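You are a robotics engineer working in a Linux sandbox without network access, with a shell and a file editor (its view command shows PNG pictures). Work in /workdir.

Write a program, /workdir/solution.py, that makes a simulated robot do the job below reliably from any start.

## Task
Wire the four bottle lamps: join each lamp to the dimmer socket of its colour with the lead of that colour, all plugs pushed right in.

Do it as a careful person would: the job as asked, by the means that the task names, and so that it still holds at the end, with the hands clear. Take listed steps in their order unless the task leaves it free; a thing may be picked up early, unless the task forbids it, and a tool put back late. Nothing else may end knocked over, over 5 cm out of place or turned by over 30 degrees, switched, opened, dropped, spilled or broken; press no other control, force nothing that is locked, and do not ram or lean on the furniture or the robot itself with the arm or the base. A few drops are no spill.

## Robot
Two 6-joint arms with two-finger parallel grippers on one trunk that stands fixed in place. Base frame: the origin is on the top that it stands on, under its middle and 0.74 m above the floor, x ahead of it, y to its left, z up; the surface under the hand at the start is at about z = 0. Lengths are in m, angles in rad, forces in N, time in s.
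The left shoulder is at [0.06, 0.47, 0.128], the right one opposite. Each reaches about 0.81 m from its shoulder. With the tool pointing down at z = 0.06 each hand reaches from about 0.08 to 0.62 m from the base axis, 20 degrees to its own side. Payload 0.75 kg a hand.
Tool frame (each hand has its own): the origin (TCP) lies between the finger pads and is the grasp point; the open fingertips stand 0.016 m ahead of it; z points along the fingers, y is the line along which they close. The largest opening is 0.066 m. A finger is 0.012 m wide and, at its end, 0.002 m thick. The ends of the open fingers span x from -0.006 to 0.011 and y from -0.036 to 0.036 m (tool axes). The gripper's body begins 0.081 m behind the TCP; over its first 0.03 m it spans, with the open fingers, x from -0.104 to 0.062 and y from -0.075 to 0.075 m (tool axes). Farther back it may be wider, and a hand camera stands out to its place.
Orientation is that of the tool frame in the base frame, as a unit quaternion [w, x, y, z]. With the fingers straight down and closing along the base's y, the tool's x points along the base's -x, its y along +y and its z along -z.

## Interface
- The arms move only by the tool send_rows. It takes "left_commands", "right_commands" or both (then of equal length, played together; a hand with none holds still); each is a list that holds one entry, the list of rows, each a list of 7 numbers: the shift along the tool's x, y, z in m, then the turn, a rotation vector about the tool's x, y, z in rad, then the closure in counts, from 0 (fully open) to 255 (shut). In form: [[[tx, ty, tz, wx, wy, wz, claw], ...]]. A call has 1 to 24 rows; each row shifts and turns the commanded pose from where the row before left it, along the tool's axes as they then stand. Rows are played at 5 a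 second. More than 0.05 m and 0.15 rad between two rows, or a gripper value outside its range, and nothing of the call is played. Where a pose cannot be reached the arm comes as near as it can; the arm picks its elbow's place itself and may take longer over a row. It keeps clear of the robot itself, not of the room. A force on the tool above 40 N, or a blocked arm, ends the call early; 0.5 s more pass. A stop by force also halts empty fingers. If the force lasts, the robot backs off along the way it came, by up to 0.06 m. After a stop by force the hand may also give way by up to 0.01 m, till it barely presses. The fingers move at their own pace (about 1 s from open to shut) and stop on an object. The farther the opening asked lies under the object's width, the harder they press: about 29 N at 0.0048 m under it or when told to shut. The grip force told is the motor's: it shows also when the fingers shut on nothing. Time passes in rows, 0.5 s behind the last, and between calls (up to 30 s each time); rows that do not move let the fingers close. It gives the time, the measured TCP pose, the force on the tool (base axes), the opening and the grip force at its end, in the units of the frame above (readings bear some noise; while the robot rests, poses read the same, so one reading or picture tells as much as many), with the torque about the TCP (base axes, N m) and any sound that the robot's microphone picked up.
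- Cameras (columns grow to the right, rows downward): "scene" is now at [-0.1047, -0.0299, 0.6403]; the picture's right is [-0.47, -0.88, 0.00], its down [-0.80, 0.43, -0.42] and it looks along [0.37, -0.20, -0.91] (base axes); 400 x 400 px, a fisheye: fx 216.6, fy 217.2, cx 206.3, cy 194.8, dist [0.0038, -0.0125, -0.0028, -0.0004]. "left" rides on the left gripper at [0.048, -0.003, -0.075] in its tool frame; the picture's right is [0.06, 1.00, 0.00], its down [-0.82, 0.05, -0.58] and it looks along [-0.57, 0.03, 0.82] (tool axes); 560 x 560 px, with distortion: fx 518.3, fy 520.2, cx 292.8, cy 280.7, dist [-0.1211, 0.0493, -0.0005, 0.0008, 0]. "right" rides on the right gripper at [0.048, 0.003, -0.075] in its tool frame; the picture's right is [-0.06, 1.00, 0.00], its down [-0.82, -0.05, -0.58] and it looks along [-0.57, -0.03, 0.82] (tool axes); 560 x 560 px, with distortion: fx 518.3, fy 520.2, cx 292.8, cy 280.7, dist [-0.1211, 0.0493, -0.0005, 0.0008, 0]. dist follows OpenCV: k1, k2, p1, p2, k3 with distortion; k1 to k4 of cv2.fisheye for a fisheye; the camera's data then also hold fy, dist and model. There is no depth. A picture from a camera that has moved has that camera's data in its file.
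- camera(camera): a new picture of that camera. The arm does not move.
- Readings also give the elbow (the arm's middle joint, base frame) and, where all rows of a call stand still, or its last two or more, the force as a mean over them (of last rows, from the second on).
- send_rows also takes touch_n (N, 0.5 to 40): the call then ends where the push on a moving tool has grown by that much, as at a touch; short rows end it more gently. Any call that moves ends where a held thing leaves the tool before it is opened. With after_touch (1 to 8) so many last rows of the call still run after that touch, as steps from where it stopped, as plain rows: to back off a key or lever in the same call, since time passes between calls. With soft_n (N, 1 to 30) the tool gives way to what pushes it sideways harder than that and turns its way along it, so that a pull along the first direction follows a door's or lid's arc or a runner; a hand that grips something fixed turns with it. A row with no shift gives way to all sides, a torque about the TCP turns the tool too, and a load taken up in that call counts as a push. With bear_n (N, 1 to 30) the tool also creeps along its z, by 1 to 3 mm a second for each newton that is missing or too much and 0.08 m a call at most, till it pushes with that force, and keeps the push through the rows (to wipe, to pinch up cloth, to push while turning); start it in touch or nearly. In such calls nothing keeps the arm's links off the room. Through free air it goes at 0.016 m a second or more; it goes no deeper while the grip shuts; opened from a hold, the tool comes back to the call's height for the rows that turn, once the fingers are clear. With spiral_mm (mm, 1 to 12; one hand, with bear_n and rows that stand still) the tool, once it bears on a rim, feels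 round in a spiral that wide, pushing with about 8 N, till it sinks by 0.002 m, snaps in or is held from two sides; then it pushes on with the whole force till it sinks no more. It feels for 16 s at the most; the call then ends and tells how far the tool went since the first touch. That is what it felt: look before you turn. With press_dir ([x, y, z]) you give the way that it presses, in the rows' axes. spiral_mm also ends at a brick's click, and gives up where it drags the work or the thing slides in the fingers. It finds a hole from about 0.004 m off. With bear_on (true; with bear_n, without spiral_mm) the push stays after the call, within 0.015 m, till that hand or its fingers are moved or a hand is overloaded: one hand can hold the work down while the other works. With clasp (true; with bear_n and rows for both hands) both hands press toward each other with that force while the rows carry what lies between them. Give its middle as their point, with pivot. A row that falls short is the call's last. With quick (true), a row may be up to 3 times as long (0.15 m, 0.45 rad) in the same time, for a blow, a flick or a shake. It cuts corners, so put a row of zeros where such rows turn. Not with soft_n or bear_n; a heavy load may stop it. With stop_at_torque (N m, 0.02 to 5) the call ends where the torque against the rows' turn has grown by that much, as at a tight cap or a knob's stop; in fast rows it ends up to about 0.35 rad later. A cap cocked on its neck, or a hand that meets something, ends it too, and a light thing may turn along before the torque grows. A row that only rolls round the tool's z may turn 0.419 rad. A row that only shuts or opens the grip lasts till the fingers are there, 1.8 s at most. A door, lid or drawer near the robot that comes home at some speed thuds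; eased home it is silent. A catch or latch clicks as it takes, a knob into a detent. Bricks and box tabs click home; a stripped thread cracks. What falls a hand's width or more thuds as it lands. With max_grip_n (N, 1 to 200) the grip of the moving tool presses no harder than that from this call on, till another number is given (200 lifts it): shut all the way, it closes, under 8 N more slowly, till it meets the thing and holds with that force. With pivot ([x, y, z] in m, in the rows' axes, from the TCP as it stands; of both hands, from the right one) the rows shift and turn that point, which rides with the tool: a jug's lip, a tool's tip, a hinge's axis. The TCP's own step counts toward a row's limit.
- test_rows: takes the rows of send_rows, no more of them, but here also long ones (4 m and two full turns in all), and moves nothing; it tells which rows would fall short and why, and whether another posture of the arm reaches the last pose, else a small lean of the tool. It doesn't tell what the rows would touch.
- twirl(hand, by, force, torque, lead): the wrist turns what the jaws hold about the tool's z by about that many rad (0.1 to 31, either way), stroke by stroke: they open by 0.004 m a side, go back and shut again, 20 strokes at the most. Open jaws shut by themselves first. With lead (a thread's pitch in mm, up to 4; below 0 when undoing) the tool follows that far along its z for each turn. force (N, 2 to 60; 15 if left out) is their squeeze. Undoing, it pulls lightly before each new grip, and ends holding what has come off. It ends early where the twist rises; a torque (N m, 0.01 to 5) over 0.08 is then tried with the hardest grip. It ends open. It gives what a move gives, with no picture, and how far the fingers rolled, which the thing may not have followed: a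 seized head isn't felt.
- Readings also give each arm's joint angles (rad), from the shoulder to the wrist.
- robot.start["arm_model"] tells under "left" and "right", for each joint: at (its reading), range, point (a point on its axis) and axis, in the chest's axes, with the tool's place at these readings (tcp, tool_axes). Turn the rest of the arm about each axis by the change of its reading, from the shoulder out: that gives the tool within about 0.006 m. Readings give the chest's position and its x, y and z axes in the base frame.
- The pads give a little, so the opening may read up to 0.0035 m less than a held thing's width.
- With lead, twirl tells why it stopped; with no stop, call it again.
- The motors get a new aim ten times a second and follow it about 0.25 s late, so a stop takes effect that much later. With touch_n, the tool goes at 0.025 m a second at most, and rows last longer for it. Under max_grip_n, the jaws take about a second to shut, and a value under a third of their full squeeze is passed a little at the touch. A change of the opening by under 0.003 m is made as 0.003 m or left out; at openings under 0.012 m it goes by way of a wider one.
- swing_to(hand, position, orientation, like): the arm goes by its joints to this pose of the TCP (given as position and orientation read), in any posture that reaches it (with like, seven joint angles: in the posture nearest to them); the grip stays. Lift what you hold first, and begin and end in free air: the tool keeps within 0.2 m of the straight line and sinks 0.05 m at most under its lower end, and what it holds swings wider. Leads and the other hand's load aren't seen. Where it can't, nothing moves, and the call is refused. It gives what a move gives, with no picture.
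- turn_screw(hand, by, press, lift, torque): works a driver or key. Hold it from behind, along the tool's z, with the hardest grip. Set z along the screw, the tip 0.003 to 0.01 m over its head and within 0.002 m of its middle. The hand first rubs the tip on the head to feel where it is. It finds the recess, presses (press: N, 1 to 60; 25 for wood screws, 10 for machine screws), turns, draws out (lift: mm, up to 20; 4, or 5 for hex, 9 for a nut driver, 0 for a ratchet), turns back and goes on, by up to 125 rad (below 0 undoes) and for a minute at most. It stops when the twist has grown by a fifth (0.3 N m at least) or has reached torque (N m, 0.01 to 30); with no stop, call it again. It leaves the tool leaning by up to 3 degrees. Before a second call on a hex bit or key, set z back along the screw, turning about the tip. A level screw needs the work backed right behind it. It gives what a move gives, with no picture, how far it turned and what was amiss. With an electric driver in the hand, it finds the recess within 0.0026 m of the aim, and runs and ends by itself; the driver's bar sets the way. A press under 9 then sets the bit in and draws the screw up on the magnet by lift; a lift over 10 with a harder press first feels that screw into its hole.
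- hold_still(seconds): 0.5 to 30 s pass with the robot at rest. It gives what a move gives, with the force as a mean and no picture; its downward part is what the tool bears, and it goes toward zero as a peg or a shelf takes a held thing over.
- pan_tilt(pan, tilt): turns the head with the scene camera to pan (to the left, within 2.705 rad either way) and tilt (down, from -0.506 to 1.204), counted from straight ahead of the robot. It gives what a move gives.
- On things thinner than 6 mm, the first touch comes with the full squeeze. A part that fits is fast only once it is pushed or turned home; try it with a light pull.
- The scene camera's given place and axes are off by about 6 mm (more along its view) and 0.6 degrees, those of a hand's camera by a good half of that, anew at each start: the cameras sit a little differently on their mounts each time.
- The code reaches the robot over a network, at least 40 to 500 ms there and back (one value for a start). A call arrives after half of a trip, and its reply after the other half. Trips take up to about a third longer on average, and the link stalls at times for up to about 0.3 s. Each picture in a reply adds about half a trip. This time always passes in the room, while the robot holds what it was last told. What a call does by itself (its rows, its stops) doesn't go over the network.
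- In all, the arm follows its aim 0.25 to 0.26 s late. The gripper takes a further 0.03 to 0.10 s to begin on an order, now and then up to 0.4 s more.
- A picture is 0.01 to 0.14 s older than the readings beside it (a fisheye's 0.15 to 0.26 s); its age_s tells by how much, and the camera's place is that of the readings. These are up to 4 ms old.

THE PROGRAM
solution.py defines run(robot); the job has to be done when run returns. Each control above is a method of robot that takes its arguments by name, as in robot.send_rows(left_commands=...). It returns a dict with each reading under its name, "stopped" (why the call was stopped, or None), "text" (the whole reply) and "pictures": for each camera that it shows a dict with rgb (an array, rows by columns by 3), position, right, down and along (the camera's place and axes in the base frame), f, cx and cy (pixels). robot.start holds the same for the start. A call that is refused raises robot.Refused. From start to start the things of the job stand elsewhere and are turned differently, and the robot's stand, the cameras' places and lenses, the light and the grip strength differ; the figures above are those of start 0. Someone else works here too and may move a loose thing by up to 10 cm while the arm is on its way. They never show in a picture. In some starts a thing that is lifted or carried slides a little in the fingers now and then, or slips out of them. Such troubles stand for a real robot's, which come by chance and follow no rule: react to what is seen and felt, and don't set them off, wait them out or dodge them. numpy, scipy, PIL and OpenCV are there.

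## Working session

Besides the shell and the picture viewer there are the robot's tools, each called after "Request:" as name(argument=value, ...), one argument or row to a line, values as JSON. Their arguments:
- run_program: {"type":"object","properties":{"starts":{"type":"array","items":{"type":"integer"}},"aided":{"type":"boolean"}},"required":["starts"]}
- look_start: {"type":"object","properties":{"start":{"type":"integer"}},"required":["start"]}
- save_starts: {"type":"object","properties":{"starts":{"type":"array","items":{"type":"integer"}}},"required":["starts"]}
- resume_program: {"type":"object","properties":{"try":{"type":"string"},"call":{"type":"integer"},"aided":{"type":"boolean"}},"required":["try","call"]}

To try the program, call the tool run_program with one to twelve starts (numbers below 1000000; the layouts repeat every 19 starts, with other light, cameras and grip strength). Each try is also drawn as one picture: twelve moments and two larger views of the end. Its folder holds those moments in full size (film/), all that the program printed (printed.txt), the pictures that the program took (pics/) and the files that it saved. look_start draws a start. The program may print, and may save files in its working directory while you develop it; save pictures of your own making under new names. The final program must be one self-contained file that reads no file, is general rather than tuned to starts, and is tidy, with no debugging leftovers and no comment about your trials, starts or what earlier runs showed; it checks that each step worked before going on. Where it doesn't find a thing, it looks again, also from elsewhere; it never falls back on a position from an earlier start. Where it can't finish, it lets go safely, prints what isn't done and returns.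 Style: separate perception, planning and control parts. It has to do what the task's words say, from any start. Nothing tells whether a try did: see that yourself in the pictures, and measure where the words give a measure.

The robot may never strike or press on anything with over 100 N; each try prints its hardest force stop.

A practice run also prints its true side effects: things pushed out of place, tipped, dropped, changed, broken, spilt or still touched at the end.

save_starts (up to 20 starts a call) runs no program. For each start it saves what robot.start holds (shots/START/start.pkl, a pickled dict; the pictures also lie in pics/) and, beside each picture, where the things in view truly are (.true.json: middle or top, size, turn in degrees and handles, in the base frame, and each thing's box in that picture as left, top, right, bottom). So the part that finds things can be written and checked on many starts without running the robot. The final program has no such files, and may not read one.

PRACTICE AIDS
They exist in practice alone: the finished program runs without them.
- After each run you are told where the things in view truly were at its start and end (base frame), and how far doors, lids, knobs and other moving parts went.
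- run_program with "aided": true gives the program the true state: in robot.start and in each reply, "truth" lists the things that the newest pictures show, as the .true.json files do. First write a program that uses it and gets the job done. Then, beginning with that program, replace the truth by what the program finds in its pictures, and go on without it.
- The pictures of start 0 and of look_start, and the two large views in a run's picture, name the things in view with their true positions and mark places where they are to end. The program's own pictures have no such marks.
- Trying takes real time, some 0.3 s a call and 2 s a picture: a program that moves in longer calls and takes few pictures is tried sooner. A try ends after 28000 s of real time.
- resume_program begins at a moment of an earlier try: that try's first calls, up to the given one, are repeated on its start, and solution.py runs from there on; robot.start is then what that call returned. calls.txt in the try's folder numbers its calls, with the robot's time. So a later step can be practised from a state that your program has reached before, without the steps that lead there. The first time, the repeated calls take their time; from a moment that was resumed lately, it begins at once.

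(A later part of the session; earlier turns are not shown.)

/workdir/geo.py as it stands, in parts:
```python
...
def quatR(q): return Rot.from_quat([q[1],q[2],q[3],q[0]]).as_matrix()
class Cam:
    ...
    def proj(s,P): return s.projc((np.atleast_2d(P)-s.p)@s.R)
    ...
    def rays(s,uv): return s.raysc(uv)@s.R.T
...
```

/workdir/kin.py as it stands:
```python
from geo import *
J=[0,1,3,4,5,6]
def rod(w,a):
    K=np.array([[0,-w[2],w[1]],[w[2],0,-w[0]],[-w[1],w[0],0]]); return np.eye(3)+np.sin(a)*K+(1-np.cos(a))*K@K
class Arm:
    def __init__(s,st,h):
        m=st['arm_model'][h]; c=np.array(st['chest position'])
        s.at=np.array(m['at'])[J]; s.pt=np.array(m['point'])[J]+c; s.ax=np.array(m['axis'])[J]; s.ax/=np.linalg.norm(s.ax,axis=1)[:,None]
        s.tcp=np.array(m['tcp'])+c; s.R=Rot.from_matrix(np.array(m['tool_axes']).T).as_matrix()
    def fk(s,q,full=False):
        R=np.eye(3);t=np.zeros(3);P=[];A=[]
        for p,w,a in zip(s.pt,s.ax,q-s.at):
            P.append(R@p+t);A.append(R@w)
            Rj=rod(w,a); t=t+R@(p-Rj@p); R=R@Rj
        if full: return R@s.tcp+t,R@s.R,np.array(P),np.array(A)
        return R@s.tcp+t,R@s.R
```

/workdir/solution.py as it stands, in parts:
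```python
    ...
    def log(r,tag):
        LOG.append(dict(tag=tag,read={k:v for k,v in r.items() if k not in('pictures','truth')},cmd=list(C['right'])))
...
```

Request:
run_program(
  starts=[0,4],
)

```text
start 0: the program ran to its end; ended at 193 s after 189 calls; force stops 0; side effects: none; picture: runs/005_start0/film.png
truly, at the start (base frame, m): pink lead middle [0.188, -0.016, 0.003]; yellow lead middle [0.223, -0.23, 0.004]; yellow plug middle [0.322, -0.27, 0.006], turned -75.0 degrees; blue lead middle [0.189, -0.156, 0.003]; blue plug middle [0.278, -0.227, 0.006], turned -103.0 degrees; green lead middle [0.262, -0.385, 0.003]; green plug middle [0.362, -0.331, 0.006], turned -87.0 degrees; green plug middle [0.367, -0.426, 0.006], turned -87.0 degrees; sorter base middle [0.315, 0.39, 0.051], turned -90.0 degrees; coin sorter leaflet middle [0.584, 0.39, 0.133], turned -90.0 degrees; green coin tube middle [0.208, 0.498, 0.035], turned 90.0 degrees; purple coin tube middle [0.208, 0.444, 0.035], turned 90.0 degrees; pink coin tube middle [0.208, 0.39, 0.035], turned 90.0 degrees; tube holder middle [0.208, 0.39, 0.007], turned -90.0 degrees; blue coin tube middle [0.208, 0.336, 0.035], turned 90.0 degrees; yellow coin tube middle [0.208, 0.282, 0.035], turned 90.0 degrees
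truly, at the end (base frame, m): pink lead middle [0.188, -0.016, 0.003]; yellow lead middle [0.223, -0.23, 0.004]; blue lead middle [0.189, -0.156, 0.003]; green lead middle [0.262, -0.385, 0.003]; green plug middle [0.362, -0.331, 0.006], turned -87.0 degrees; green plug middle [0.367, -0.426, 0.006], turned -87.0 degrees; sorter base middle [0.315, 0.39, 0.051], turned -90.0 degrees; coin sorter leaflet middle [0.584, 0.39, 0.133], turned -90.0 degrees; green coin tube middle [0.208, 0.498, 0.035], turned 90.0 degrees; purple coin tube middle [0.208, 0.444, 0.035], turned 90.0 degrees; pink coin tube middle [0.208, 0.39, 0.035], turned 90.0 degrees; tube holder middle [0.208, 0.39, 0.007], turned -90.0 degrees; blue coin tube middle [0.208, 0.336, 0.035], turned 90.0 degrees; yellow coin tube middle [0.208, 0.282, 0.035], turned 90.0 degrees; bottle-top hopper middle [0.235, 0.175, 0.028], turned 90.0 degrees
[0.22, -0.1, 0.12] 0 25 right hand would fall short: row 7 (row 7: the arm would meet the robot's body; short by 0.019 m and 0.017 rad; no clear posture reaches the last pose from here; it does with the tool turned by [-0.175, 0.192, -0.087] rad about the base axes)
[0.2, 0.0, 0.1] 0 0 every row is in reach
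[0.15, -0.2, 0.1] 0 30 right hand would fall short: row 4, 5, 6 (row 4: the arm would meet the robot's body; short by 0.017 m and 0.017 rad; no clear posture reaches the last pose from here; it does with the tool turned by [0.0, 0.524, 0.0] rad about the base axes)
[0.1, -0.25, 0.1] 0 0 right hand would fall short: row 7 (row 7: the arm would meet the robot's body; short by 0.023 m and 0.035 rad; no clear posture reaches the last pose from here; it does with the tool turned by [-0.192, 0.192, 0.0] rad about the base axes)
[0.27, 0.03, 0.02] 0 38 right hand would fall short: row 10, 11, 12 (row 10: the arm would meet the robot's body; short by 0.022 m and 0.017 rad; no clear posture reaches the last pose from here; it does with the tool turned by [0.0, 0.262, 0.0] rad about the base axes)
[0.25, -0.47, 0.02] 0 38 right hand would fall short: row 9, 10 (row 9: the arm would meet the robot's body; short by 0.024 m and 0.017 rad; no clear posture reaches the last pose from here; it does with the tool turned by [-0.297, 0.367, -0.227] rad about the base axes)
[0.2, -0.47, 0.02] 0 0 every row is in reach
[0.3, -0.55, 0.02] 30 38 every row is in reach
[0.3, -0.55, 0.02] -30 38 every row is in reach
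[0.398, 0.065, 0.042] 0 40 every row is in reach
[0.3, -0.45, 0.02] 0 40 every row is in reach
[0.27, -0.4, 0.02] -20 40 every row is in reach

start 4: the program ran to its end; ended at 250 s after 189 calls; force stops 0; side effects: none; picture: runs/005_start4/film.png
truly, at the start (base frame, m): pink lead middle [0.209, -0.062, 0.003]; yellow lead middle [0.227, -0.205, 0.003]; yellow plug middle [0.339, -0.185, 0.006], turned -105.0 degrees; yellow plug middle [0.315, -0.278, 0.006], turned -105.0 degrees; blue lead middle [0.268, -0.4, 0.003]; blue plug middle [0.345, -0.323, 0.006], turned -73.0 degrees; blue plug middle [0.386, -0.409, 0.006], turned -71.0 degrees; green lead middle [0.259, -0.422, 0.004]; green plug middle [0.363, -0.364, 0.006], turned -83.0 degrees; green plug middle [0.36, -0.459, 0.006], turned -81.0 degrees; sorter base middle [0.315, 0.39, 0.051], turned -90.0 degrees; coin sorter leaflet middle [0.584, 0.39, 0.133], turned -90.0 degrees; green coin tube middle [0.208, 0.498, 0.035], turned 90.0 degrees; purple coin tube middle [0.208, 0.444, 0.035], turned 90.0 degrees; pink coin tube middle [0.208, 0.39, 0.035], turned 90.0 degrees; tube holder middle [0.208, 0.39, 0.007], turned -90.0 degrees
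truly, at the end (base frame, m): pink lead middle [0.209, -0.062, 0.003]; yellow lead middle [0.227, -0.205, 0.003]; blue lead middle [0.268, -0.4, 0.003]; blue plug middle [0.386, -0.409, 0.006], turned -71.0 degrees; green lead middle [0.259, -0.422, 0.004]; green plug middle [0.363, -0.364, 0.006], turned -83.0 degrees; green plug middle [0.36, -0.459, 0.006], turned -81.0 degrees; sorter base middle [0.315, 0.39, 0.051], turned -90.0 degrees; coin sorter leaflet middle [0.584, 0.39, 0.133], turned -90.0 degrees; green coin tube middle [0.208, 0.498, 0.035], turned 90.0 degrees; purple coin tube middle [0.208, 0.444, 0.035], turned 90.0 degrees; pink coin tube middle [0.208, 0.39, 0.035], turned 90.0 degrees; tube holder middle [0.208, 0.39, 0.007], turned -90.0 degrees; blue coin tube middle [0.208, 0.336, 0.035], turned 90.0 degrees; yellow coin tube middle [0.208, 0.282, 0.035], turned 90.0 degrees; bottle-top hopper middle [0.235, 0.175, 0.028], turned 90.0 degrees
[0.22, -0.1, 0.12] 0 25 right hand would fall short: row 7 (row 7: the arm would meet the robot's body; short by 0.018 m and 0.017 rad; no clear posture reaches the last pose from here; it does with the tool turned by [-0.175, 0.192, -0.087] rad about the base axes)
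[0.2, 0.0, 0.1] 0 0 every row is in reach
[0.15, -0.2, 0.1] 0 30 right hand would fall short: row 4, 5, 6 (row 4: the arm would meet the robot's body; short by 0.016 m and 0.017 rad; no clear posture reaches the last pose from here; it does with the tool turned by [0.0, 0.524, 0.0] rad about the base axes)
[0.1, -0.25, 0.1] 0 0 right hand would fall short: row 7 (row 7: the arm would meet the robot's body; short by 0.022 m and 0.035 rad; no clear posture reaches the last pose from here; it does with the tool turned by [-0.192, 0.192, 0.0] rad about the base axes)
[0.27, 0.03, 0.02] 0 38 right hand would fall short: row 10, 11, 12 (row 10: the arm would meet the robot's body; short by 0.022 m and 0.017 rad; no clear posture reaches the last pose from here; it does with the tool turned by [0.0, 0.262, 0.0] rad about the base axes)
[0.25, -0.47, 0.02] 0 38 right hand would fall short: row 9, 10 (row 9: the arm would meet the robot's body; short by 0.024 m and 0.017 rad; no clear posture reaches the last pose from here; it does with the tool turned by [-0.297, 0.367, -0.227] rad about the base axes)
[0.2, -0.47, 0.02] 0 0 every row is in reach
[0.3, -0.55, 0.02] 30 38 every row is in reach
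[0.3, -0.55, 0.02] -30 38 every row is in reach
[0.398, 0.065, 0.042] 0 40 every row is in reach
[0.3, -0.45, 0.02] 0 40 every row is in reach
[0.27, -0.4, 0.02] -20 40 every row is in reach
```

```bash
cd /workdir; cat >> kin.py <<'EOF'
def ik(A,p,R,q):
    q=np.array(q,float)
    for i in range(30):
        p0,R0,P,Ax=A.fk(q,True); e=np.r_[p-p0,Rot.from_matrix(R@R0.T).as_rotvec()]
        if np.abs(e).max()<1e-7: break
        Jm=np.r_[np.cross(Ax,p0-P).T,Ax.T]; d=np.linalg.solve(Jm,e); q+=d*min(1,0.4/abs(d).max())
    return q
EOF
python3 - <<'EOF'
from kin import *
np.set_printoptions(precision=1,suppress=True,linewidth=190,formatter={'float':lambda x:'%6.1f'%x})
D=pickle.load(open('runs/005_start0/log.pkl','rb')); A=Arm(D['start'],'right')
pq=pc=None
for e in D['log'][:86]:
    r=e['read']; q0=np.array(r['right_joint angles'])[J]
    q=ik(A,np.array(r['right_position']),quatR(r['right_orientation']),q0); c=ik(A,*e['cmd'],q0)
    if pq is not None: print('%4s %5.1f'%(e['tag'],r['time_s']),'dc',(c-pc)*1000,'dq',(q-pq)*1000,'c-q',(c-q)*1000,'err',(r['right_position']-e['cmd'][0])*1000)
    pq,pc=q,c
EOF
```

```text
 big   5.1 dc [  88.2  316.7  279.0 -710.5 -513.5  771.9] dq [  67.2  329.7  273.1 -704.6 -533.0  758.2] c-q [  15.6    3.5   10.2   -3.4    1.9   11.4] err [   5.4   -0.7    3.8]
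hold   6.2 dc [  -0.0   -0.0   -0.0    0.0    0.0   -0.0] dq [   2.7    3.2    2.5  -11.8   -1.1    6.0] c-q [  12.9    0.3    7.7    8.4    3.0    5.4] err [   5.3   -0.3    2.9]
hold   7.3 dc [  -0.0    0.0   -0.0   -0.0   -0.0   -0.0] dq [   0.8    1.3   -0.3   -0.1    1.8    0.5] c-q [  12.1   -1.0    8.0    8.5    1.2    4.9] err [   5.2   -0.4    2.6]
hold   8.9 dc [   0.0    0.0    0.0    0.0    0.0    0.0] dq [  -1.8    0.4   -0.2    3.2   -1.8   -3.7] c-q [  14.0   -1.3    8.2    5.3    3.1    8.6] err [   5.3   -0.6    2.2]
hold  11.6 dc [  -0.0   -0.0   -0.0    0.0   -0.0   -0.0] dq [   0.2    0.2    1.6   -1.9   -1.5    0.7] c-q [  13.8   -1.5    6.6    7.2    4.5    7.9] err [   5.1   -0.7    1.8]
hold  16.2 dc [  -0.0   -0.0   -0.0    0.0   -0.0   -0.0] dq [   1.5   -0.0    3.2   -4.0   -1.2    4.1] c-q [  12.3   -1.5    3.4   11.2    5.7    3.9] err [   4.5   -0.9    1.2]
  s0  17.0 dc [  -6.0    2.7   -3.6   -0.6   -3.3   -4.7] dq [  -0.5    0.6   -2.3    6.0    1.8   -6.6] c-q [   6.7    0.7    2.1    4.6    0.6    5.8] err [   2.5   -0.9    1.2]
  s0  18.0 dc [  -6.0    2.8   -3.6   -0.5   -3.3   -4.7] dq [  -4.8    1.1   -0.5   -1.0   -1.5   -3.3] c-q [   5.5    2.4   -1.0    5.1   -1.2    4.4] err [   1.8   -1.8    1.0]
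  s0  18.9 dc [  -6.0    2.8   -3.7   -0.5   -3.3   -4.7] dq [  -4.0    1.8    1.7   -3.7   -2.5    1.1] c-q [   3.5    3.3   -6.4    8.4   -2.0   -1.4] err [   0.7   -2.9    0.1]
  s0  19.7 dc [  -5.9    2.8   -3.7   -0.4   -3.2   -4.7] dq [  -3.6    0.3    0.1   -0.6   -0.6   -2.8] c-q [   1.2    5.9  -10.2    8.5   -4.6   -3.3] err [  -0.4   -3.8    0.0]
  s0  20.5 dc [  -5.9    2.8   -3.8   -0.4   -3.2   -4.7] dq [  -4.9    4.0   -4.5    1.9   -3.9   -7.4] c-q [   0.3    4.8   -9.5    6.2   -3.9   -0.6] err [  -0.8   -3.3   -0.4]
  s0  21.3 dc [  -5.8    2.9   -3.8   -0.3   -3.2   -4.7] dq [  -2.6    1.1   -3.7    2.3    0.4   -3.3] c-q [  -2.9    6.5   -9.5    3.6   -7.4   -2.0] err [  -1.7   -3.1    0.1]
  s0  22.2 dc [   5.8   -2.9    3.8    0.3    3.2    4.7] dq [   1.3    0.9   -0.7    0.1    0.7    1.0] c-q [   1.6    2.7   -5.0    3.8   -5.0    1.7] err [   0.1   -2.7    0.0]
  s0  23.0 dc [   5.9   -2.8    3.8    0.4    3.2    4.7] dq [   2.1    1.4   -1.4    0.1    0.1    4.1] c-q [   5.4   -1.5    0.1    4.1   -1.9    2.4] err [   1.8   -1.8   -0.1]
  s0  23.8 dc [   5.9   -2.8    3.7    0.4    3.2    4.7] dq [   7.0    0.2   -0.3   -0.0   -0.4    9.3] c-q [   4.4   -4.5    4.1    4.6    1.8   -2.2] err [   2.1    0.3   -0.1]
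  s0  24.6 dc [   6.0   -2.8    3.7    0.5    3.3    4.7] dq [   6.2   -1.7    3.4   -4.0    1.0    7.5] c-q [   4.1   -5.6    4.4    9.0    4.1   -5.0] err [   2.4    1.0   -0.1]
  s0  25.5 dc [   6.0   -2.8    3.6    0.5    3.3    4.7] dq [   7.1    1.4    3.8    1.1    6.1    3.6] c-q [   3.0   -9.8    4.2    8.5    1.3   -3.9] err [   2.0    0.5   -1.6]
  s0  26.3 dc [   6.0   -2.7    3.6    0.6    3.3    4.7] dq [   4.2   -0.8    2.3    3.8    2.4   -1.4] c-q [   4.9  -11.8    5.6    5.3    2.2    2.1] err [   2.3    0.4   -2.2]
  s0  27.1 dc [   6.1   -2.7    3.5    0.6    3.4    4.6] dq [   2.4    0.5    3.2    0.8    2.1    0.1] c-q [   8.5  -15.0    5.9    5.1    3.5    6.6] err [   3.1   -0.4   -3.3]
  s0  28.0 dc [   6.1   -2.7    3.5    0.7    3.4    4.6] dq [   5.8   -1.4    2.8    0.1    2.8    5.1] c-q [   8.9  -16.3    6.6    5.7    4.1    6.1] err [   3.3   -0.2   -3.5]
  s0  28.8 dc [   6.2   -2.7    3.5    0.7    3.4    4.6] dq [  10.1    0.8    5.0   -2.2    5.0   12.0] c-q [   5.0  -19.8    5.1    8.6    2.4   -1.2] err [   2.3    0.0   -4.8]
  s0  29.6 dc [  -6.2    2.7   -3.5   -0.7   -3.4   -4.6] dq [   0.4   -0.1    0.0    3.4    1.0   -4.9] c-q [  -1.6  -16.9    1.6    4.5   -2.0   -0.9] err [  -0.1   -0.2   -5.0]
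  s0  30.6 dc [  -6.1    2.7   -3.5   -0.7   -3.4   -4.6] dq [  -7.1   -1.0    0.4   -0.1   -1.0   -2.7] c-q [  -0.6  -13.2   -2.3    3.9   -4.4   -2.9] err [  -0.4   -2.0   -4.8]
  s0  31.6 dc [  -6.1    2.7   -3.5   -0.6   -3.4   -4.6] dq [  -7.9   -0.9    1.2   -2.3   -5.0   -4.1] c-q [   1.2   -9.6   -7.1    5.6   -2.8   -3.4] err [  -0.6   -3.4   -4.8]
hold  35.2 dc [   0.0   -0.0   -0.0    0.0    0.0   -0.0] dq [   0.0    0.4   -2.8    2.6    1.9   -1.4] c-q [   1.2  -10.0   -4.3    3.0   -4.7   -2.0] err [  -0.3   -3.0   -4.3]
  s1  36.0 dc [   3.4    4.8   -6.3    2.2    2.9    0.1] dq [   0.2   -1.3    0.8    0.5   -2.3   -1.7] c-q [   4.4   -3.9  -11.4    4.6    0.5   -0.2] err [  -0.6   -4.7   -4.2]
  s1  37.0 dc [   3.4    4.8   -6.3    2.2    2.9    0.1] dq [   2.7    0.8   -6.2    4.4    3.5   -1.7] c-q [   5.0    0.1  -11.5    2.4   -0.1    1.6] err [  -0.5   -4.9   -3.0]
  s1  37.8 dc [   3.3    4.8   -6.4    2.2    2.9    0.0] dq [   5.1   -1.2   -4.6    2.7    3.1    0.0] c-q [   3.2    6.2  -13.3    1.9   -0.3    1.6] err [  -1.1   -4.7   -1.4]
  s1  38.6 dc [   3.3    4.8   -6.4    2.2    2.9   -0.0] dq [   3.1    1.3   -3.3   -0.7    1.6    2.4] c-q [   3.5    9.8  -16.4    4.9    1.0   -0.8] err [  -1.2   -5.2   -0.8]
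  s1  39.4 dc [   3.2    4.8   -6.4    2.2    2.9   -0.1] dq [   1.7    6.7  -11.5    5.2    4.3   -3.4] c-q [   5.0    7.9  -11.3    2.0   -0.5    2.5] err [  -0.2   -4.5   -0.2]
  s1  40.3 dc [   3.2    4.8   -6.4    2.3    2.9   -0.1] dq [   3.1    2.4   -5.0    2.5    1.5   -0.3] c-q [   5.1   10.3  -12.7    1.7    0.9    2.7] err [  -0.4   -4.6    0.2]
  s1  41.1 dc [  -3.2   -4.8    6.4   -2.3   -2.9    0.1] dq [   2.0    1.3   -0.6   -3.8    1.5    4.7] c-q [  -0.1    4.3   -5.7    3.3   -3.5   -1.9] err [  -0.4   -2.1    0.3]
  s1  41.9 dc [  -3.2   -4.8    6.4   -2.2   -2.9    0.1] dq [  -2.2    1.6   -1.6    0.5    1.1   -0.9] c-q [  -1.1   -2.2    2.4    0.6   -7.5   -1.0] err [   0.4   -0.5    0.2]
  s1  42.8 dc [  -3.3   -4.8    6.4   -2.2   -2.9    0.0] dq [  -3.6   -0.6    3.1   -4.1   -6.0    0.5] c-q [  -0.8   -6.3    5.7    2.4   -4.4   -1.4] err [   1.0    0.9   -0.3]
  s1  43.6 dc [  -3.3   -4.8    6.4   -2.2   -2.9   -0.0] dq [  -6.7    0.8    4.8   -1.8   -4.1   -2.1] c-q [   2.6  -11.9    7.3    2.0   -3.1    0.7] err [   1.9    0.4   -1.9]
  s1  44.4 dc [  -3.4   -4.8    6.3   -2.2   -2.9   -0.1] dq [  -4.7   -1.8    7.2   -3.4   -5.7   -2.4] c-q [   3.9  -15.0    6.4    3.1   -0.3    3.0] err [   2.0    0.2   -3.2]
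  s1  45.3 dc [  -3.4   -4.8    6.3   -2.2   -2.9   -0.1] dq [  -0.2    0.2    3.4   -2.8   -0.2    3.4] c-q [   0.7  -20.0    9.3    3.8   -3.1   -0.4] err [   1.7    1.2   -4.0]
  s1  46.1 dc [  -3.5   -4.8    6.3   -2.2   -2.9   -0.2] dq [  -4.6   -2.2    9.4   -2.6   -2.9    3.0] c-q [   1.8  -22.6    6.2    4.2   -3.1   -3.6] err [   1.4   -0.2   -5.7]
  s1  46.9 dc [  -3.5   -4.8    6.3   -2.2   -2.9   -0.2] dq [  -1.3   -3.5    7.4   -4.0   -2.3   -0.2] c-q [  -0.4  -23.9    5.1    6.0   -3.7   -3.6] err [   0.8   -0.1   -6.3]
  s1  47.8 dc [  -3.5   -4.8    6.2   -2.2   -2.9   -0.3] dq [  -3.3   -6.4    6.1   -1.3   -3.7   -1.0] c-q [  -0.6  -22.4    5.2    5.1   -2.9   -2.9] err [   0.7    0.2   -5.8]
  s1  48.6 dc [   3.5    4.8   -6.2    2.2    2.9    0.3] dq [   0.3   -0.8   -1.9    6.4    3.6   -5.0] c-q [   2.6  -16.7    0.8    0.9   -3.5    2.4] err [   0.5   -2.0   -5.4]
  s1  49.4 dc [   3.5    4.8   -6.3    2.2    2.9    0.2] dq [   2.6   -0.2    0.3    0.6    1.6    1.6] c-q [   3.5  -11.7   -5.8    2.5   -2.2    1.0] err [  -0.2   -3.7   -5.4]
  s1  50.3 dc [   3.5    4.8   -6.3    2.2    2.9    0.2] dq [   5.8   -1.0   -0.9   -1.1    3.4    4.9] c-q [   1.1   -5.9  -11.1    5.8   -2.7   -3.8] err [  -1.2   -4.4   -4.6]
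hold  53.9 dc [  -0.0   -0.0   -0.0    0.0    0.0   -0.0] dq [   0.0   -0.5   -3.3   -0.5   -1.2   -0.4] c-q [   1.1   -5.3   -7.8    6.2   -1.5   -3.4] err [  -0.6   -3.1   -3.5]
  s2  54.7 dc [   0.0   -5.1   -2.4    7.2    4.0   -9.6] dq [  -0.3   -0.1   -1.0    8.6    2.3  -10.7] c-q [   1.4  -10.3   -9.3    4.9    0.2   -2.4] err [  -1.1   -3.6   -5.8]
  s2  55.5 dc [   0.0   -5.1   -2.5    7.1    4.0   -9.6] dq [  -0.3    0.7   -2.6    8.1    2.3  -12.5] c-q [   1.7  -16.1   -9.1    3.9    1.9    0.6] err [  -1.3   -3.6   -7.9]
  s2  56.4 dc [   0.0   -5.0   -2.5    7.1    4.1   -9.5] dq [  -0.1    0.0   -3.7    8.5    5.1   -9.8] c-q [   1.8  -21.1   -7.9    2.5    1.0    0.9] err [  -1.3   -3.7   -9.4]
  s2  57.2 dc [   0.0   -5.0   -2.6    7.0    4.1   -9.4] dq [   0.7   -6.2    0.4    1.2    2.3   -2.9] c-q [   1.1  -19.9  -10.8    8.3    2.8   -5.5] err [  -1.4   -3.8   -9.4]
  s2  58.0 dc [   0.0   -4.9   -2.6    6.9    4.2   -9.3] dq [  -0.5   -8.7   -1.9   13.7    6.2  -19.0] c-q [   1.6  -16.1  -11.5    1.4    0.8    4.2] err [  -1.9   -4.5   -8.8]
  s2  58.9 dc [   0.0   -4.9   -2.7    6.8    4.2   -9.2] dq [   0.1   -1.7   -3.1    5.2    5.3   -5.2] c-q [   1.5  -19.2  -11.0    3.0   -0.3    0.3] err [  -1.7   -4.6   -9.6]
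  s2  59.7 dc [  -0.0    4.9    2.7   -6.8   -4.2    9.2] dq [   0.7   -0.8   -0.2   -2.9    0.3    4.7] c-q [   0.8  -13.5   -8.2   -0.8   -4.8    4.8] err [  -1.5   -4.3   -7.0]
  s2  60.5 dc [  -0.0    4.9    2.6   -6.9   -4.2    9.3] dq [  -1.1   -0.0   -0.6   -5.6   -1.3   10.0] c-q [   1.9   -8.6   -5.0   -2.1   -7.7    4.1] err [  -0.6   -4.0   -4.4]
  s2  61.4 dc [  -0.0    5.0    2.6   -7.0   -4.1    9.4] dq [   0.1   -0.8    0.3   -8.3   -6.1    8.6] c-q [   1.8   -2.9   -2.7   -0.8   -5.7    4.8] err [   0.0   -2.6   -1.7]
  s2  62.2 dc [  -0.0    5.0    2.5   -7.1   -4.1    9.5] dq [   0.6    0.5   -0.4   -8.9   -6.1    9.8] c-q [   1.2    1.6    0.2    1.0   -3.7    4.5] err [   0.6   -0.9    0.8]
  s2  63.0 dc [  -0.0    5.1    2.5   -7.1   -4.0    9.6] dq [  -1.6   -0.9    0.5   -4.3   -5.2    5.7] c-q [   2.9    7.6    2.2   -1.9   -2.6    8.4] err [   1.2   -0.3    3.2]
  s2  63.9 dc [  -0.0    5.1    2.4   -7.2   -4.0    9.6] dq [   1.5    6.5    0.2   -9.7   -1.4   14.1] c-q [   1.3    6.1    4.3    0.6   -5.2    3.9] err [   1.5    0.3    3.6]
  s2  64.7 dc [  -0.0    5.1    2.4   -7.3   -4.0    9.7] dq [  -0.6    5.5    2.0  -10.9   -5.7   12.7] c-q [   1.9    5.7    4.7    4.1   -3.4    0.9] err [   2.0    0.7    3.8]
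  s2  65.5 dc [  -0.0    5.2    2.3   -7.4   -3.9    9.8] dq [  -1.3    4.9    0.7   -2.0   -4.4    3.7] c-q [   3.2    6.0    6.3   -1.3   -3.0    7.1] err [   2.1    0.8    3.9]
  s2  66.4 dc [  -0.0    5.2    2.3   -7.5   -3.9    9.9] dq [  -0.4    1.4    3.7   -5.1   -2.9    6.4] c-q [   3.7    9.9    4.9   -3.7   -4.0   10.6] err [   1.9    0.2    4.7]
  s2  67.2 dc [   0.0   -5.2   -2.3    7.5    3.9   -9.9] dq [   1.0    3.5    0.3    0.3    0.5   -2.5] c-q [   2.7    1.2    2.4    3.6   -0.6    3.2] err [   1.5    0.1    1.4]
  s2  68.0 dc [   0.0   -5.2   -2.3    7.4    3.9   -9.8] dq [   0.1    0.5    0.3    7.6    3.2   -9.2] c-q [   2.6   -4.6   -0.2    3.4    0.1    2.5] err [   0.8   -0.9   -1.4]
  s2  68.9 dc [   0.0   -5.1   -2.4    7.3    4.0   -9.7] dq [  -0.2   -0.7    0.5    6.8    2.0   -8.6] c-q [   2.9   -9.1   -3.1    4.0    2.0    1.4] err [   0.2   -1.7   -3.8]
hold  72.5 dc [  -0.0   -0.0   -0.0    0.0    0.0   -0.0] dq [   0.3   -0.3   -1.9    2.9    3.2   -3.8] c-q [   2.5   -8.8   -1.2    1.1   -1.2    5.3] err [   0.3   -1.7   -3.3]
 rnd  73.3 dc [ -12.1   18.8   22.4  -56.1  -24.6   62.0] dq [  -5.0    0.9   16.1  -49.2  -14.0   62.9] c-q [  -4.6    9.1    5.1   -5.9  -11.8    4.3] err [   0.1    0.9    4.6]
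 rnd  74.5 dc [  11.2  -15.0  -25.8   34.4    7.8  -45.3] dq [   2.2    0.3  -11.4   21.7   -0.7  -36.0] c-q [   4.4   -6.2   -9.3    6.9   -3.2   -4.9] err [   0.1   -4.8   -4.2]
 rnd  75.4 dc [ -37.8  -32.3   23.9    5.0  -12.2  -42.6] dq [ -29.4  -12.8    6.0   -0.0   -6.1  -31.5] c-q [  -3.9  -25.7    8.6   11.9   -9.2  -15.9] err [   1.4    1.0   -5.3]
 rnd  76.6 dc [  59.7   55.5   -6.8  -22.8   43.6  100.1] dq [  51.0   28.3    2.5  -20.4   29.9   92.8] c-q [   4.7    1.6   -0.7    9.4    4.5   -8.7] err [   1.8   -0.2    0.9]
 rnd  77.4 dc [ -33.8  -60.5  -11.5   52.2  -17.9 -107.5] dq [ -17.4  -33.4   -1.7   51.4   -2.1 -102.1] c-q [ -11.6  -25.5  -10.5   10.2  -11.3  -14.1] err [  -4.0   -3.2  -10.7]
 rnd  78.7 dc [  -1.2   55.7   -0.1  -32.4  -11.0   56.5] dq [  -5.7   28.4    0.2  -34.0  -12.9   61.4] c-q [  -7.1    1.8  -10.9   11.9   -9.4  -18.9] err [  -2.2   -2.8   -1.1]
 rnd  79.5 dc [  43.4  -11.9  -43.6   36.1   75.8   -8.0] dq [  39.6   -0.2  -45.2   42.7   70.6  -19.8] c-q [  -3.3   -9.9   -9.3    5.3   -4.2   -7.1] err [  -1.9   -3.1   -5.5]
 rnd  80.7 dc [ -52.8  -14.8   44.5   11.0  -84.9  -25.5] dq [ -47.2   -1.0   25.4    9.2  -74.3  -18.8] c-q [  -8.9  -23.7    9.7    7.1  -14.9  -13.8] err [   0.0    1.4   -4.6]
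 rnd  81.7 dc [  53.8  -13.8   -5.2   -8.0   35.9   17.5] dq [  40.4   -9.8    2.3   -2.3   23.6    6.4] c-q [   4.5  -27.7    2.2    1.4   -2.6   -2.6] err [   1.0   -2.4   -8.8]
 rnd  82.9 dc [ -20.7    6.7   32.2  -56.6   -1.2   28.7] dq [ -15.5   -1.2   32.3  -62.6   -0.3   35.0] c-q [  -0.6  -19.7    2.1    7.3   -3.4   -8.9] err [   0.5   -0.6   -5.4]
 rnd  83.7 dc [ -19.5   11.8    4.4    4.1  -43.7   -2.8] dq [ -17.3   -0.6    3.7   -3.1  -38.0    1.9] c-q [  -2.9   -7.4    2.8   14.6   -9.1  -13.5] err [   1.3    0.0   -0.3]
 rnd  85.0 dc [  31.3    4.2  -28.1   15.1    8.0   13.3] dq [  21.1    0.3  -13.6   16.5   -2.5    6.2] c-q [   7.2   -3.4  -11.7   13.2    1.5   -6.4] err [   0.9   -5.0   -3.5]
 rnd  85.8 dc [ -12.5   17.2  -50.4   83.4   45.2 -120.4] dq [ -10.0    9.7  -46.3   81.7   34.5 -118.8] c-q [   4.8    4.1  -15.7   14.9   12.2   -8.0] err [  -0.2   -3.2   -2.1]
 rnd  87.0 dc [ -28.2   -9.6    3.9  -30.1   11.3    7.7] dq [ -22.6    5.8   -9.3  -24.3   22.1    6.9] c-q [  -0.8  -11.4   -2.6    9.1    1.3   -7.2] err [  -0.1   -0.6   -4.1]
 rnd  87.8 dc [  31.2  -10.0   13.5    6.2   -4.0   50.2] dq [  20.9   -1.2    2.7    7.1    0.5   34.7] c-q [   9.4  -20.2    8.3    8.2   -3.2    8.3] err [   4.2   -1.4   -4.0]
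 rnd  89.1 dc [ -11.0   68.4  -20.1  -64.5  -15.2   36.4] dq [  -0.5   47.1   -7.6  -54.4   -7.1   45.7] c-q [  -1.0    1.1   -4.3   -1.9  -11.4   -1.1] err [  -0.7   -3.3   -0.5]
 rnd  89.9 dc [  42.2  -78.0   33.3   20.9   21.8  -19.0] dq [  33.2  -50.6   15.4   13.4   16.6  -25.0] c-q [   7.9  -26.3   13.7    5.6   -6.1    4.9] err [   4.4   -0.1   -4.7]
 rnd  91.2 dc [ -58.3   38.9  -14.4    9.6  -64.6  -36.0] dq [ -49.7   11.4    2.7    9.6  -60.2  -27.1] c-q [  -0.7    1.2   -3.4    5.6  -10.5   -4.0] err [   0.2   -2.7    0.2]
 rnd  92.0 dc [  56.8  -34.0   26.1   -3.3   66.1   62.5] dq [  43.6   -5.5    8.0    2.7   54.9   44.3] c-q [  12.5  -27.4   14.7   -0.4    0.7   14.2] err [   4.8    0.1   -5.5]
 rnd  93.2 dc [ -70.6  -18.3  -21.4   61.5  -45.0 -113.0] dq [ -63.2  -23.7   -2.6   55.3  -37.1 -104.8] c-q [   5.0  -22.0   -4.1    5.8   -7.3    6.1] err [   0.6   -5.0   -8.4]
 rnd  94.1 dc [  39.7   -4.0   13.0  -25.2   46.9   22.3] dq [  36.3   -1.5   -0.5  -20.0   38.8   27.5] c-q [   8.4  -24.5    9.4    0.6    0.9    0.9] err [   3.1   -0.3   -5.8]
 rnd  95.3 dc [ -45.1   42.7   19.0  -69.0  -72.4   64.5] dq [ -31.0   14.7   20.4  -69.2  -57.3   66.7] c-q [  -5.6    3.5    7.9    0.8  -14.2   -1.3] err [   0.8    1.5    4.0]
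```

```bash
cd /workdir; cat > fric.py <<'EOF'
from kin import *
np.set_printoptions(precision=1,suppress=True,linewidth=190,formatter={'float':lambda x:'%7.2f'%x})
def qfit(A,r):
    q0=np.array(r['right_joint angles'])[J]; p0,R0,P,Ax=A.fk(q0,True); Jm=np.r_[np.cross(Ax,p0-P).T,Ax.T]
    e=np.r_[r['right_position']-p0,Rot.from_matrix(quatR(r['right_orientation'])@R0.T).as_rotvec()]
    return q0,e,Jm
for n in (0,4):
    D=pickle.load(open(f'runs/005_start{n}/log.pkl','rb')); A=Arm(D['start'],'right')
    E=[];T=[];Q=[];EE=[]
    for e in D['log'][1:]:
        r=e['read']; q,er,Jm=qfit(A,r); c=ik(A,*e['cmd'],q)
        E.append(c-q); T.append(Jm.T@np.r_[r['right_force'],r['right_torque']]); Q.append(q); EE.append(er)
    E,T,Q,EE=map(np.array,(E,T,Q,EE))
    print('fk resid mean',EE.mean(0)*1000,'sd',EE.std(0)*1000)
    for nm,sl in (('A',slice(0,88)),('B',slice(88,None))):
        e,t,q=E[sl],T[sl],Q[sl]; dq=np.diff(q,axis=0)
        print(n,nm,q.mean(0))
        for j in range(6):
            k,b=np.polyfit(e[:,j],t[:,j],1); up=e[1:,j][dq[:,j]>0.003]*1000; dn=e[1:,j][dq[:,j]<-0.003]*1000
            print('  j',j,'kp %.1f zero at %.1f resid %.2f corr %.2f'%(k,-b/k*1000,np.std(t[:,j]-k*e[:,j]),np.corrcoef(e[:,j],t[:,j])[0,1]),'hi %.1f+-%.1f lo %.1f+-%.1f'%(up.mean(),up.std(),dn.mean(),dn.std()))
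EOF
python3 fric.py
```

```text
fk resid mean [  -0.22   -0.03   -0.15   -0.22    0.35    0.09] sd [   0.23    0.27    0.29    1.10    1.04    1.22]
0 A [   1.05    0.03    2.29   -1.01    0.72    1.81]
  j 0 kp -25.1 zero at 6.0 resid 0.66 corr -0.18 hi 5.8+-3.4 lo -0.7+-4.3
  j 1 kp -39.8 zero at -2.4 resid 0.81 corr -0.47 hi 3.2+-4.6 lo -23.6+-3.0
  j 2 kp -228.3 zero at -0.1 resid 0.77 corr -0.92 hi 7.3+-3.0 lo -9.1+-3.6
  j 3 kp 15.9 zero at 1.4 resid 0.39 corr 0.16 hi 6.3+-3.5 lo 3.0+-5.2
  j 4 kp 3.0 zero at 16.7 resid 0.80 corr 0.02 hi 1.1+-3.2 lo -6.5+-4.6
  j 5 kp 1.0 zero at -3.0 resid 0.05 corr 0.11 hi 1.6+-6.1 lo -2.9+-6.3
0 B [   0.32   -0.39    2.71   -0.93    0.26    1.17]
  j 0 kp -19.9 zero at -0.9 resid 0.37 corr -0.29 hi 3.1+-5.9 lo -2.0+-6.3
  j 1 kp -12.7 zero at 9.4 resid 0.57 corr -0.22 hi 10.1+-3.1 lo -11.7+-6.1
  j 2 kp -254.3 zero at -0.9 resid 0.68 corr -0.93 hi 6.1+-2.3 lo -9.7+-2.3
  j 3 kp 0.4 zero at 0.5 resid 0.17 corr 0.05 hi -2.0+-20.7 lo -8.6+-20.6
  j 4 kp 5.7 zero at 0.2 resid 0.57 corr 0.05 hi 2.3+-3.8 lo -4.0+-4.8
  j 5 kp 0.2 zero at -27.2 resid 0.05 corr 0.09 hi 9.0+-22.7 lo -0.1+-24.4
fk resid mean [   0.02   -0.01   -0.11   -0.01    0.04   -0.02] sd [   0.24    0.27    0.27    1.23    1.00    1.29]
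4 A [   1.05    0.03    2.29   -1.01    0.72    1.81]
  j 0 kp -64.8 zero at 0.8 resid 0.62 corr -0.32 hi 4.3+-1.7 lo -2.6+-2.0
  j 1 kp -48.5 zero at -1.2 resid 0.69 corr -0.62 hi 7.4+-1.6 lo -21.3+-1.6
  j 2 kp -236.1 zero at -0.9 resid 0.71 corr -0.92 hi 5.5+-3.7 lo -8.6+-3.1
  j 3 kp 12.3 zero at 0.4 resid 0.37 corr 0.20 hi 4.9+-6.0 lo -0.6+-4.9
  j 4 kp -14.2 zero at -7.6 resid 0.79 corr -0.08 hi 1.0+-2.3 lo -7.7+-2.6
  j 5 kp 1.0 zero at -16.6 resid 0.04 corr 0.18 hi -0.6+-6.4 lo -4.1+-7.2
4 B [   0.32   -0.39    2.71   -0.94    0.26    1.17]
  j 0 kp -52.1 zero at -0.8 resid 0.35 corr -0.52 hi 2.9+-3.5 lo -2.0+-3.0
  j 1 kp -14.2 zero at 10.8 resid 0.57 corr -0.24 hi 9.6+-2.1 lo -12.2+-3.1
  j 2 kp -252.9 zero at -1.6 resid 0.73 corr -0.92 hi 6.1+-2.1 lo -9.0+-3.2
  j 3 kp -3.0 zero at -8.3 resid 0.16 corr -0.16 hi -3.3+-8.8 lo -8.4+-9.3
  j 4 kp 3.2 zero at 10.0 resid 0.54 corr 0.03 hi 5.6+-3.7 lo -2.8+-3.0
  j 5 kp 1.0 zero at 0.9 resid 0.05 corr 0.22 hi 2.5+-10.7 lo -2.3+-10.8
```

```bash
cd /workdir; python3 - <<'EOF'
from det import *
from PIL import Image
ims=[]
for n in (0,4,15):
    D=pickle.load(open(f'runs/004_start{n}/log.pkl','rb'))['log']
    S=np.array([e['pic']['rgb'] for e in D[1:7]])
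    mx=np.percentile(S,80,axis=0).astype(np.uint8)
    ims.append(np.hstack([cv2.resize((255*(mx[140:340,a:a+150]/255)**0.6).astype(np.uint8),None,fx=2,fy=2,interpolation=cv2.INTER_CUBIC) for a in (50,410)]))
ims2=[]
for n,k in ((0,21),(4,21),(15,21)):
    D=pickle.load(open(f'runs/004_start{n}/log.pkl','rb'))['log']
    ims2.append(cv2.resize((255*(D[k]['pic']['rgb'][140:340,160:460]/255)**0.6).astype(np.uint8),None,fx=2,fy=2,interpolation=cv2.INTER_CUBIC))
Image.fromarray(np.vstack([np.hstack(ims),np.hstack(ims2)])).save('view/m.png')
np.set_printoptions(precision=1,suppress=True)
s=pickle.load(open('shots/0/start.pkl','rb')); c=Cam(s['pictures']['right']); R=quatR(s['right_orientation']); p=np.array(s['right_position'])
o=R.T@(c.p-p); print(o*1000)
for uv,y in (([150,197],-0.033),([157,240],-0.033),([73,558],-0.033),([483,179],0.033),([476,222],0.033),([559,430],0.033),([1,250],-0.033)):
    d=R.T@c.rays(uv)[0]; print(uv,(o+d*(y-o[1])/d[1])*1000,(o+d*(0.016-o[2])/d[2])*1000)
for i in range(19):
    s=pickle.load(open(f'shots/{i}/start.pkl','rb'))
    print([ (quatR(s[h+'_orientation']).T@(Cam(s['pictures'][h]).p-s[h+'_position'])*1000) for h in ('left','right')], s['right_gripper_width'],[round(s['pictures']['right'][k],1) for k in ('f','fy','cx','cy')],s['pictures']['right']['dist'].tolist(),s['pictures']['right']['rgb'].shape)
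EOF
```

```text
[ 48.4   2.7 -74. ]
[150, 197] [ -0.9 -33.   32.4] [  6.7 -27.5  16. ]
[157, 240] [-11.  -33.   30.3] [ -2.9 -28.1  16. ]
[73, 558] [-21.9 -33.  -39.3] [-133.7  -89.8   16. ]
[483, 179] [10.7 33.   7.3] [ 6.6 36.2 16. ]
[476, 222] [ 2.1 33.   7.6] [-2.6 36.1 16. ]
[559, 430] [ -5.   33.  -33.3] [-69.7  69.7  16. ]
[1, 250] [ 20.2 -33.  -24.6] [ -2.9 -62.3  16. ]
[array([ 47.6,  -2.8, -74.3]), array([ 48.4,   2.7, -74. ])] 0.066 [518.3, 520.2, 292.8, 280.7] [-0.1211, 0.0493, -0.0005, 0.0008, 0.0] (560, 560, 3)
[array([ 48. ,  -3.4, -74.3]), array([ 48.1,   3.5, -73.7])] 0.0659 [518.3, 520.2, 292.8, 280.7] [-0.1211, 0.0493, -0.0005, 0.0008, 0.0] (560, 560, 3)
[array([ 47.9,  -3.2, -74.2]), array([ 48.5,   3.2, -73.8])] 0.066 [518.3, 520.2, 292.8, 280.7] [-0.1211, 0.0493, -0.0005, 0.0008, 0.0] (560, 560, 3)
[array([ 47.8,  -2.5, -74.4]), array([ 48. ,   2.5, -74.1])] 0.0661 [518.3, 520.2, 292.8, 280.7] [-0.1211, 0.0493, -0.0005, 0.0008, 0.0] (560, 560, 3)
[array([ 47.6,  -3.3, -74.5]), array([ 48. ,   3.5, -74.1])] 0.0659 [518.3, 520.2, 292.8, 280.7] [-0.1211, 0.0493, -0.0005, 0.0008, 0.0] (560, 560, 3)
[array([ 48.2,  -3.4, -74.2]), array([ 47.7,   3.3, -74. ])] 0.0659 [518.3, 520.2, 292.8, 280.7] [-0.1211, 0.0493, -0.0005, 0.0008, 0.0] (560, 560, 3)
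[array([ 48.2,  -2.4, -74.4]), array([ 47.4,   2.5, -73.7])] 0.066 [518.3, 520.2, 292.8, 280.7] [-0.1211, 0.0493, -0.0005, 0.0008, 0.0] (560, 560, 3)
[array([ 47.9,  -3.3, -74.4]), array([ 47.6,   3.1, -73.9])] 0.0659 [518.3, 520.2, 292.8, 280.7] [-0.1211, 0.0493, -0.0005, 0.0008, 0.0] (560, 560, 3)
[array([ 48. ,  -2.7, -74.3]), array([ 49.8,   2.6, -72.3])] 0.0659 [518.3, 520.2, 292.8, 280.7] [-0.1211, 0.0493, -0.0005, 0.0008, 0.0] (560, 560, 3)
[array([ 48.3,  -3.4, -74. ]), array([ 47.4,   3.3, -73.9])] 0.066 [518.3, 520.2, 292.8, 280.7] [-0.1211, 0.0493, -0.0005, 0.0008, 0.0] (560, 560, 3)
[array([ 48. ,  -2.9, -74. ]), array([ 48. ,   2.6, -73.9])] 0.066 [518.3, 520.2, 292.8, 280.7] [-0.1211, 0.0493, -0.0005, 0.0008, 0.0] (560, 560, 3)
[array([ 48.2,  -3.3, -74.3]), array([ 47.9,   3.5, -73.9])] 0.0659 [518.3, 520.2, 292.8, 280.7] [-0.1211, 0.0493, -0.0005, 0.0008, 0.0] (560, 560, 3)
[array([ 47.9,  -2.3, -74.3]), array([ 48.2,   1.9, -73.9])] 0.0661 [518.3, 520.2, 292.8, 280.7] [-0.1211, 0.0493, -0.0005, 0.0008, 0.0] (560, 560, 3)
[array([ 48.3,  -3.3, -74.2]), array([ 47.5,   3.1, -74.3])] 0.0659 [518.3, 520.2, 292.8, 280.7] [-0.1211, 0.0493, -0.0005, 0.0008, 0.0] (560, 560, 3)
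[array([ 48.3,  -2.4, -74.4]), array([ 47.8,   2.6, -74.2])] 0.066 [518.3, 520.2, 292.8, 280.7] [-0.1211, 0.0493, -0.0005, 0.0008, 0.0] (560, 560, 3)
[array([ 48.3,  -2.6, -74.1]), array([ 47.3,   2.2, -73.7])] 0.066 [518.3, 520.2, 292.8, 280.7] [-0.1211, 0.0493, -0.0005, 0.0008, 0.0] (560, 560, 3)
[array([ 47.5,  -2.6, -74.4]), array([ 48.5,   2.2, -73.8])] 0.0659 [518.3, 520.2, 292.8, 280.7] [-0.1211, 0.0493, -0.0005, 0.0008, 0.0] (560, 560, 3)
[array([ 47.4,  -2.7, -74.6]), array([ 48.6,   2.2, -73.7])] 0.066 [518.3, 520.2, 292.8, 280.7] [-0.1211, 0.0493, -0.0005, 0.0008, 0.0] (560, 560, 3)
[array([ 48.4,  -2.3, -74.5]), array([ 48.3,   2.6, -74. ])] 0.066 [518.3, 520.2, 292.8, 280.7] [-0.1211, 0.0493, -0.0005, 0.0008, 0.0] (560, 560, 3)
```

View /workdir/view/m.png

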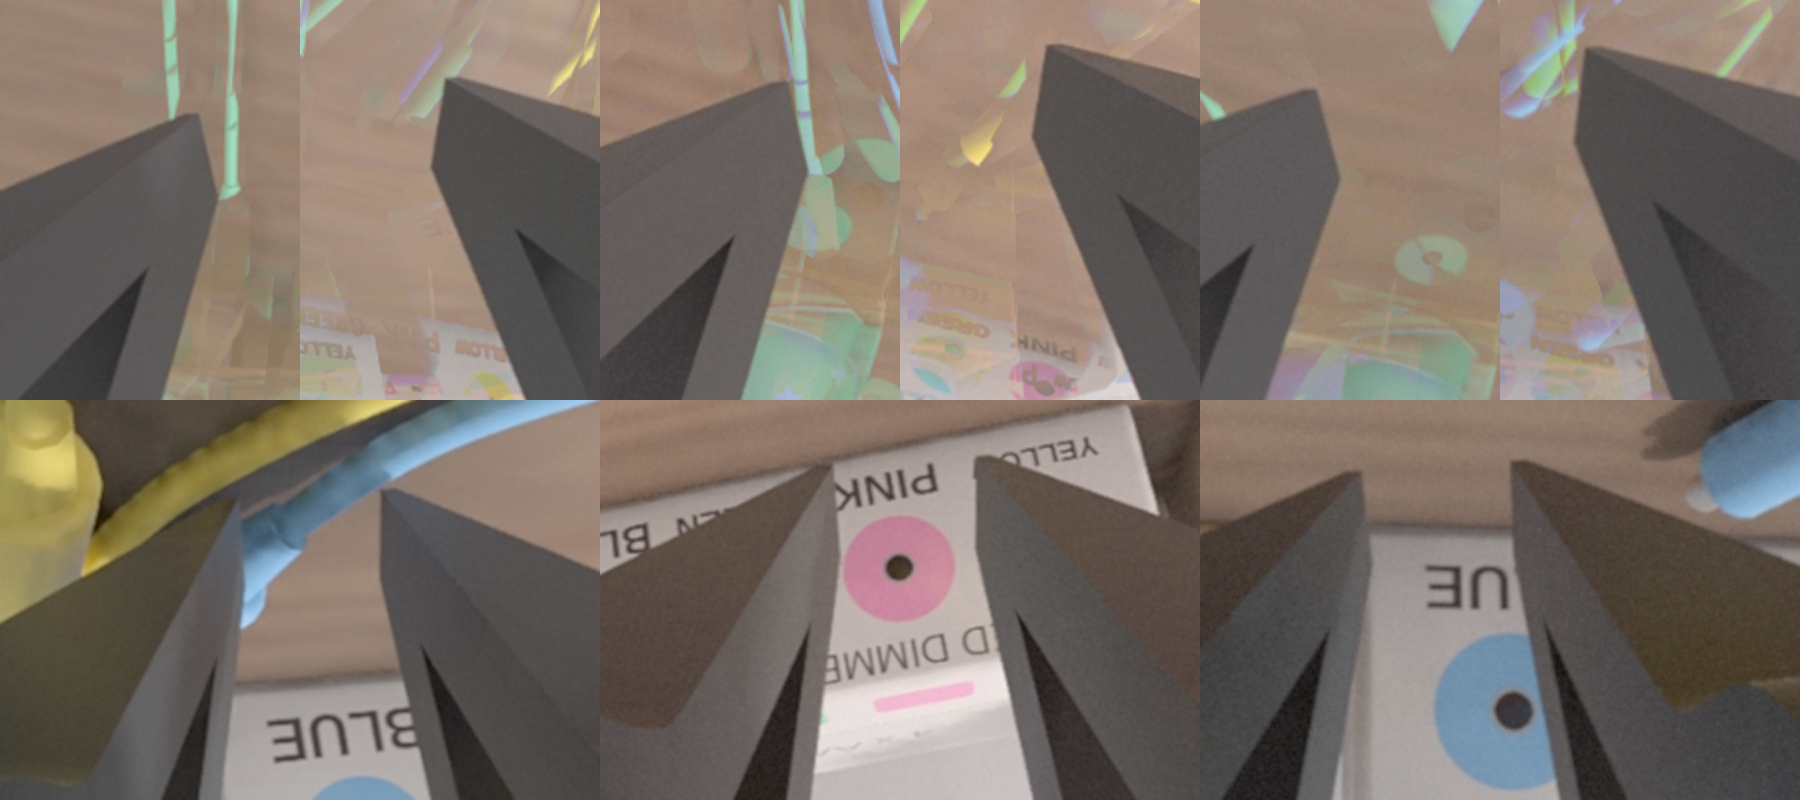

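```bash
cd /workdir; python3 - <<'EOF'
from det import *
from PIL import Image
def ortho(cam,z=0.0,res=0.002):
    xs=np.arange(0.75,-0.15,-res); ys=np.arange(0.75,-0.85,-res)
    X,Y=np.meshgrid(xs,ys,indexing='ij'); P=np.stack([X,Y,X*0+z],-1).reshape(-1,3)
    uv=cam.proj(P).reshape(X.shape+(2,)).astype(np.float32)
    im=cv2.remap(cam.rgb,uv,None,cv2.INTER_CUBIC)
    for x in np.arange(-0.1,0.75,0.1):
        r=int(round((0.75-x)/res)); im[r,::4]=255; cv2.putText(im,'%.1f'%x,(2,r),0,0.4,(255,255,0))
    for y in np.arange(-0.8,0.75,0.1):
        c=int(round((0.75-y)/res)); im[::4,c]=255; cv2.putText(im,'%.1f'%y,(c,440),0,0.4,(255,255,0))
    return im
ims=[ortho(Cam(pickle.load(open(f'shots/{i}/start.pkl','rb'))['pictures']['scene'])) for i in (2,3,7,8,11,18)]
Image.fromarray(np.vstack([np.hstack(ims[i:i+2]) for i in (0,2,4)])).save('view/m.png')
# bottle profile on the plane through its axis
import sys; sys.argv=['x']
D=pickle.load(open('view/004_start4_ba.pkl','rb'))
out=[]
for k,y0 in ((18,-0.03),(20,-0.03),(17,-0.03)):
    c=D['views'][k]['true']; res=0.0005
    zs=np.arange(0.25,-0.01,-res); ys=np.arange(y0+0.11,y0-0.11,-res); Z,Y=np.meshgrid(zs,ys,indexing='ij')
    P=np.stack([Z*0+(0.456 if k!=20 else 0.42),Y,Z],-1).reshape(-1,3); uv=c.proj(P).reshape(Z.shape+(2,)).astype(np.float32)
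    im=cv2.remap(c.rgb,uv,None,cv2.INTER_CUBIC)
    for z in np.arange(0,0.25,0.02):
        r=int(round((0.25-z)/res)); im[r,::4]=255; cv2.putText(im,'%.2f'%z,(2,r),0,0.4,(255,0,0))
    for y in np.arange(-0.12,0.08,0.02):
        cc=int(round((y0+0.11-y)/res)); im[::4,cc]=255
    out.append(im)
Image.fromarray(np.hstack(out)).save('view/m2.png')
EOF
```

```text
(no output)
```

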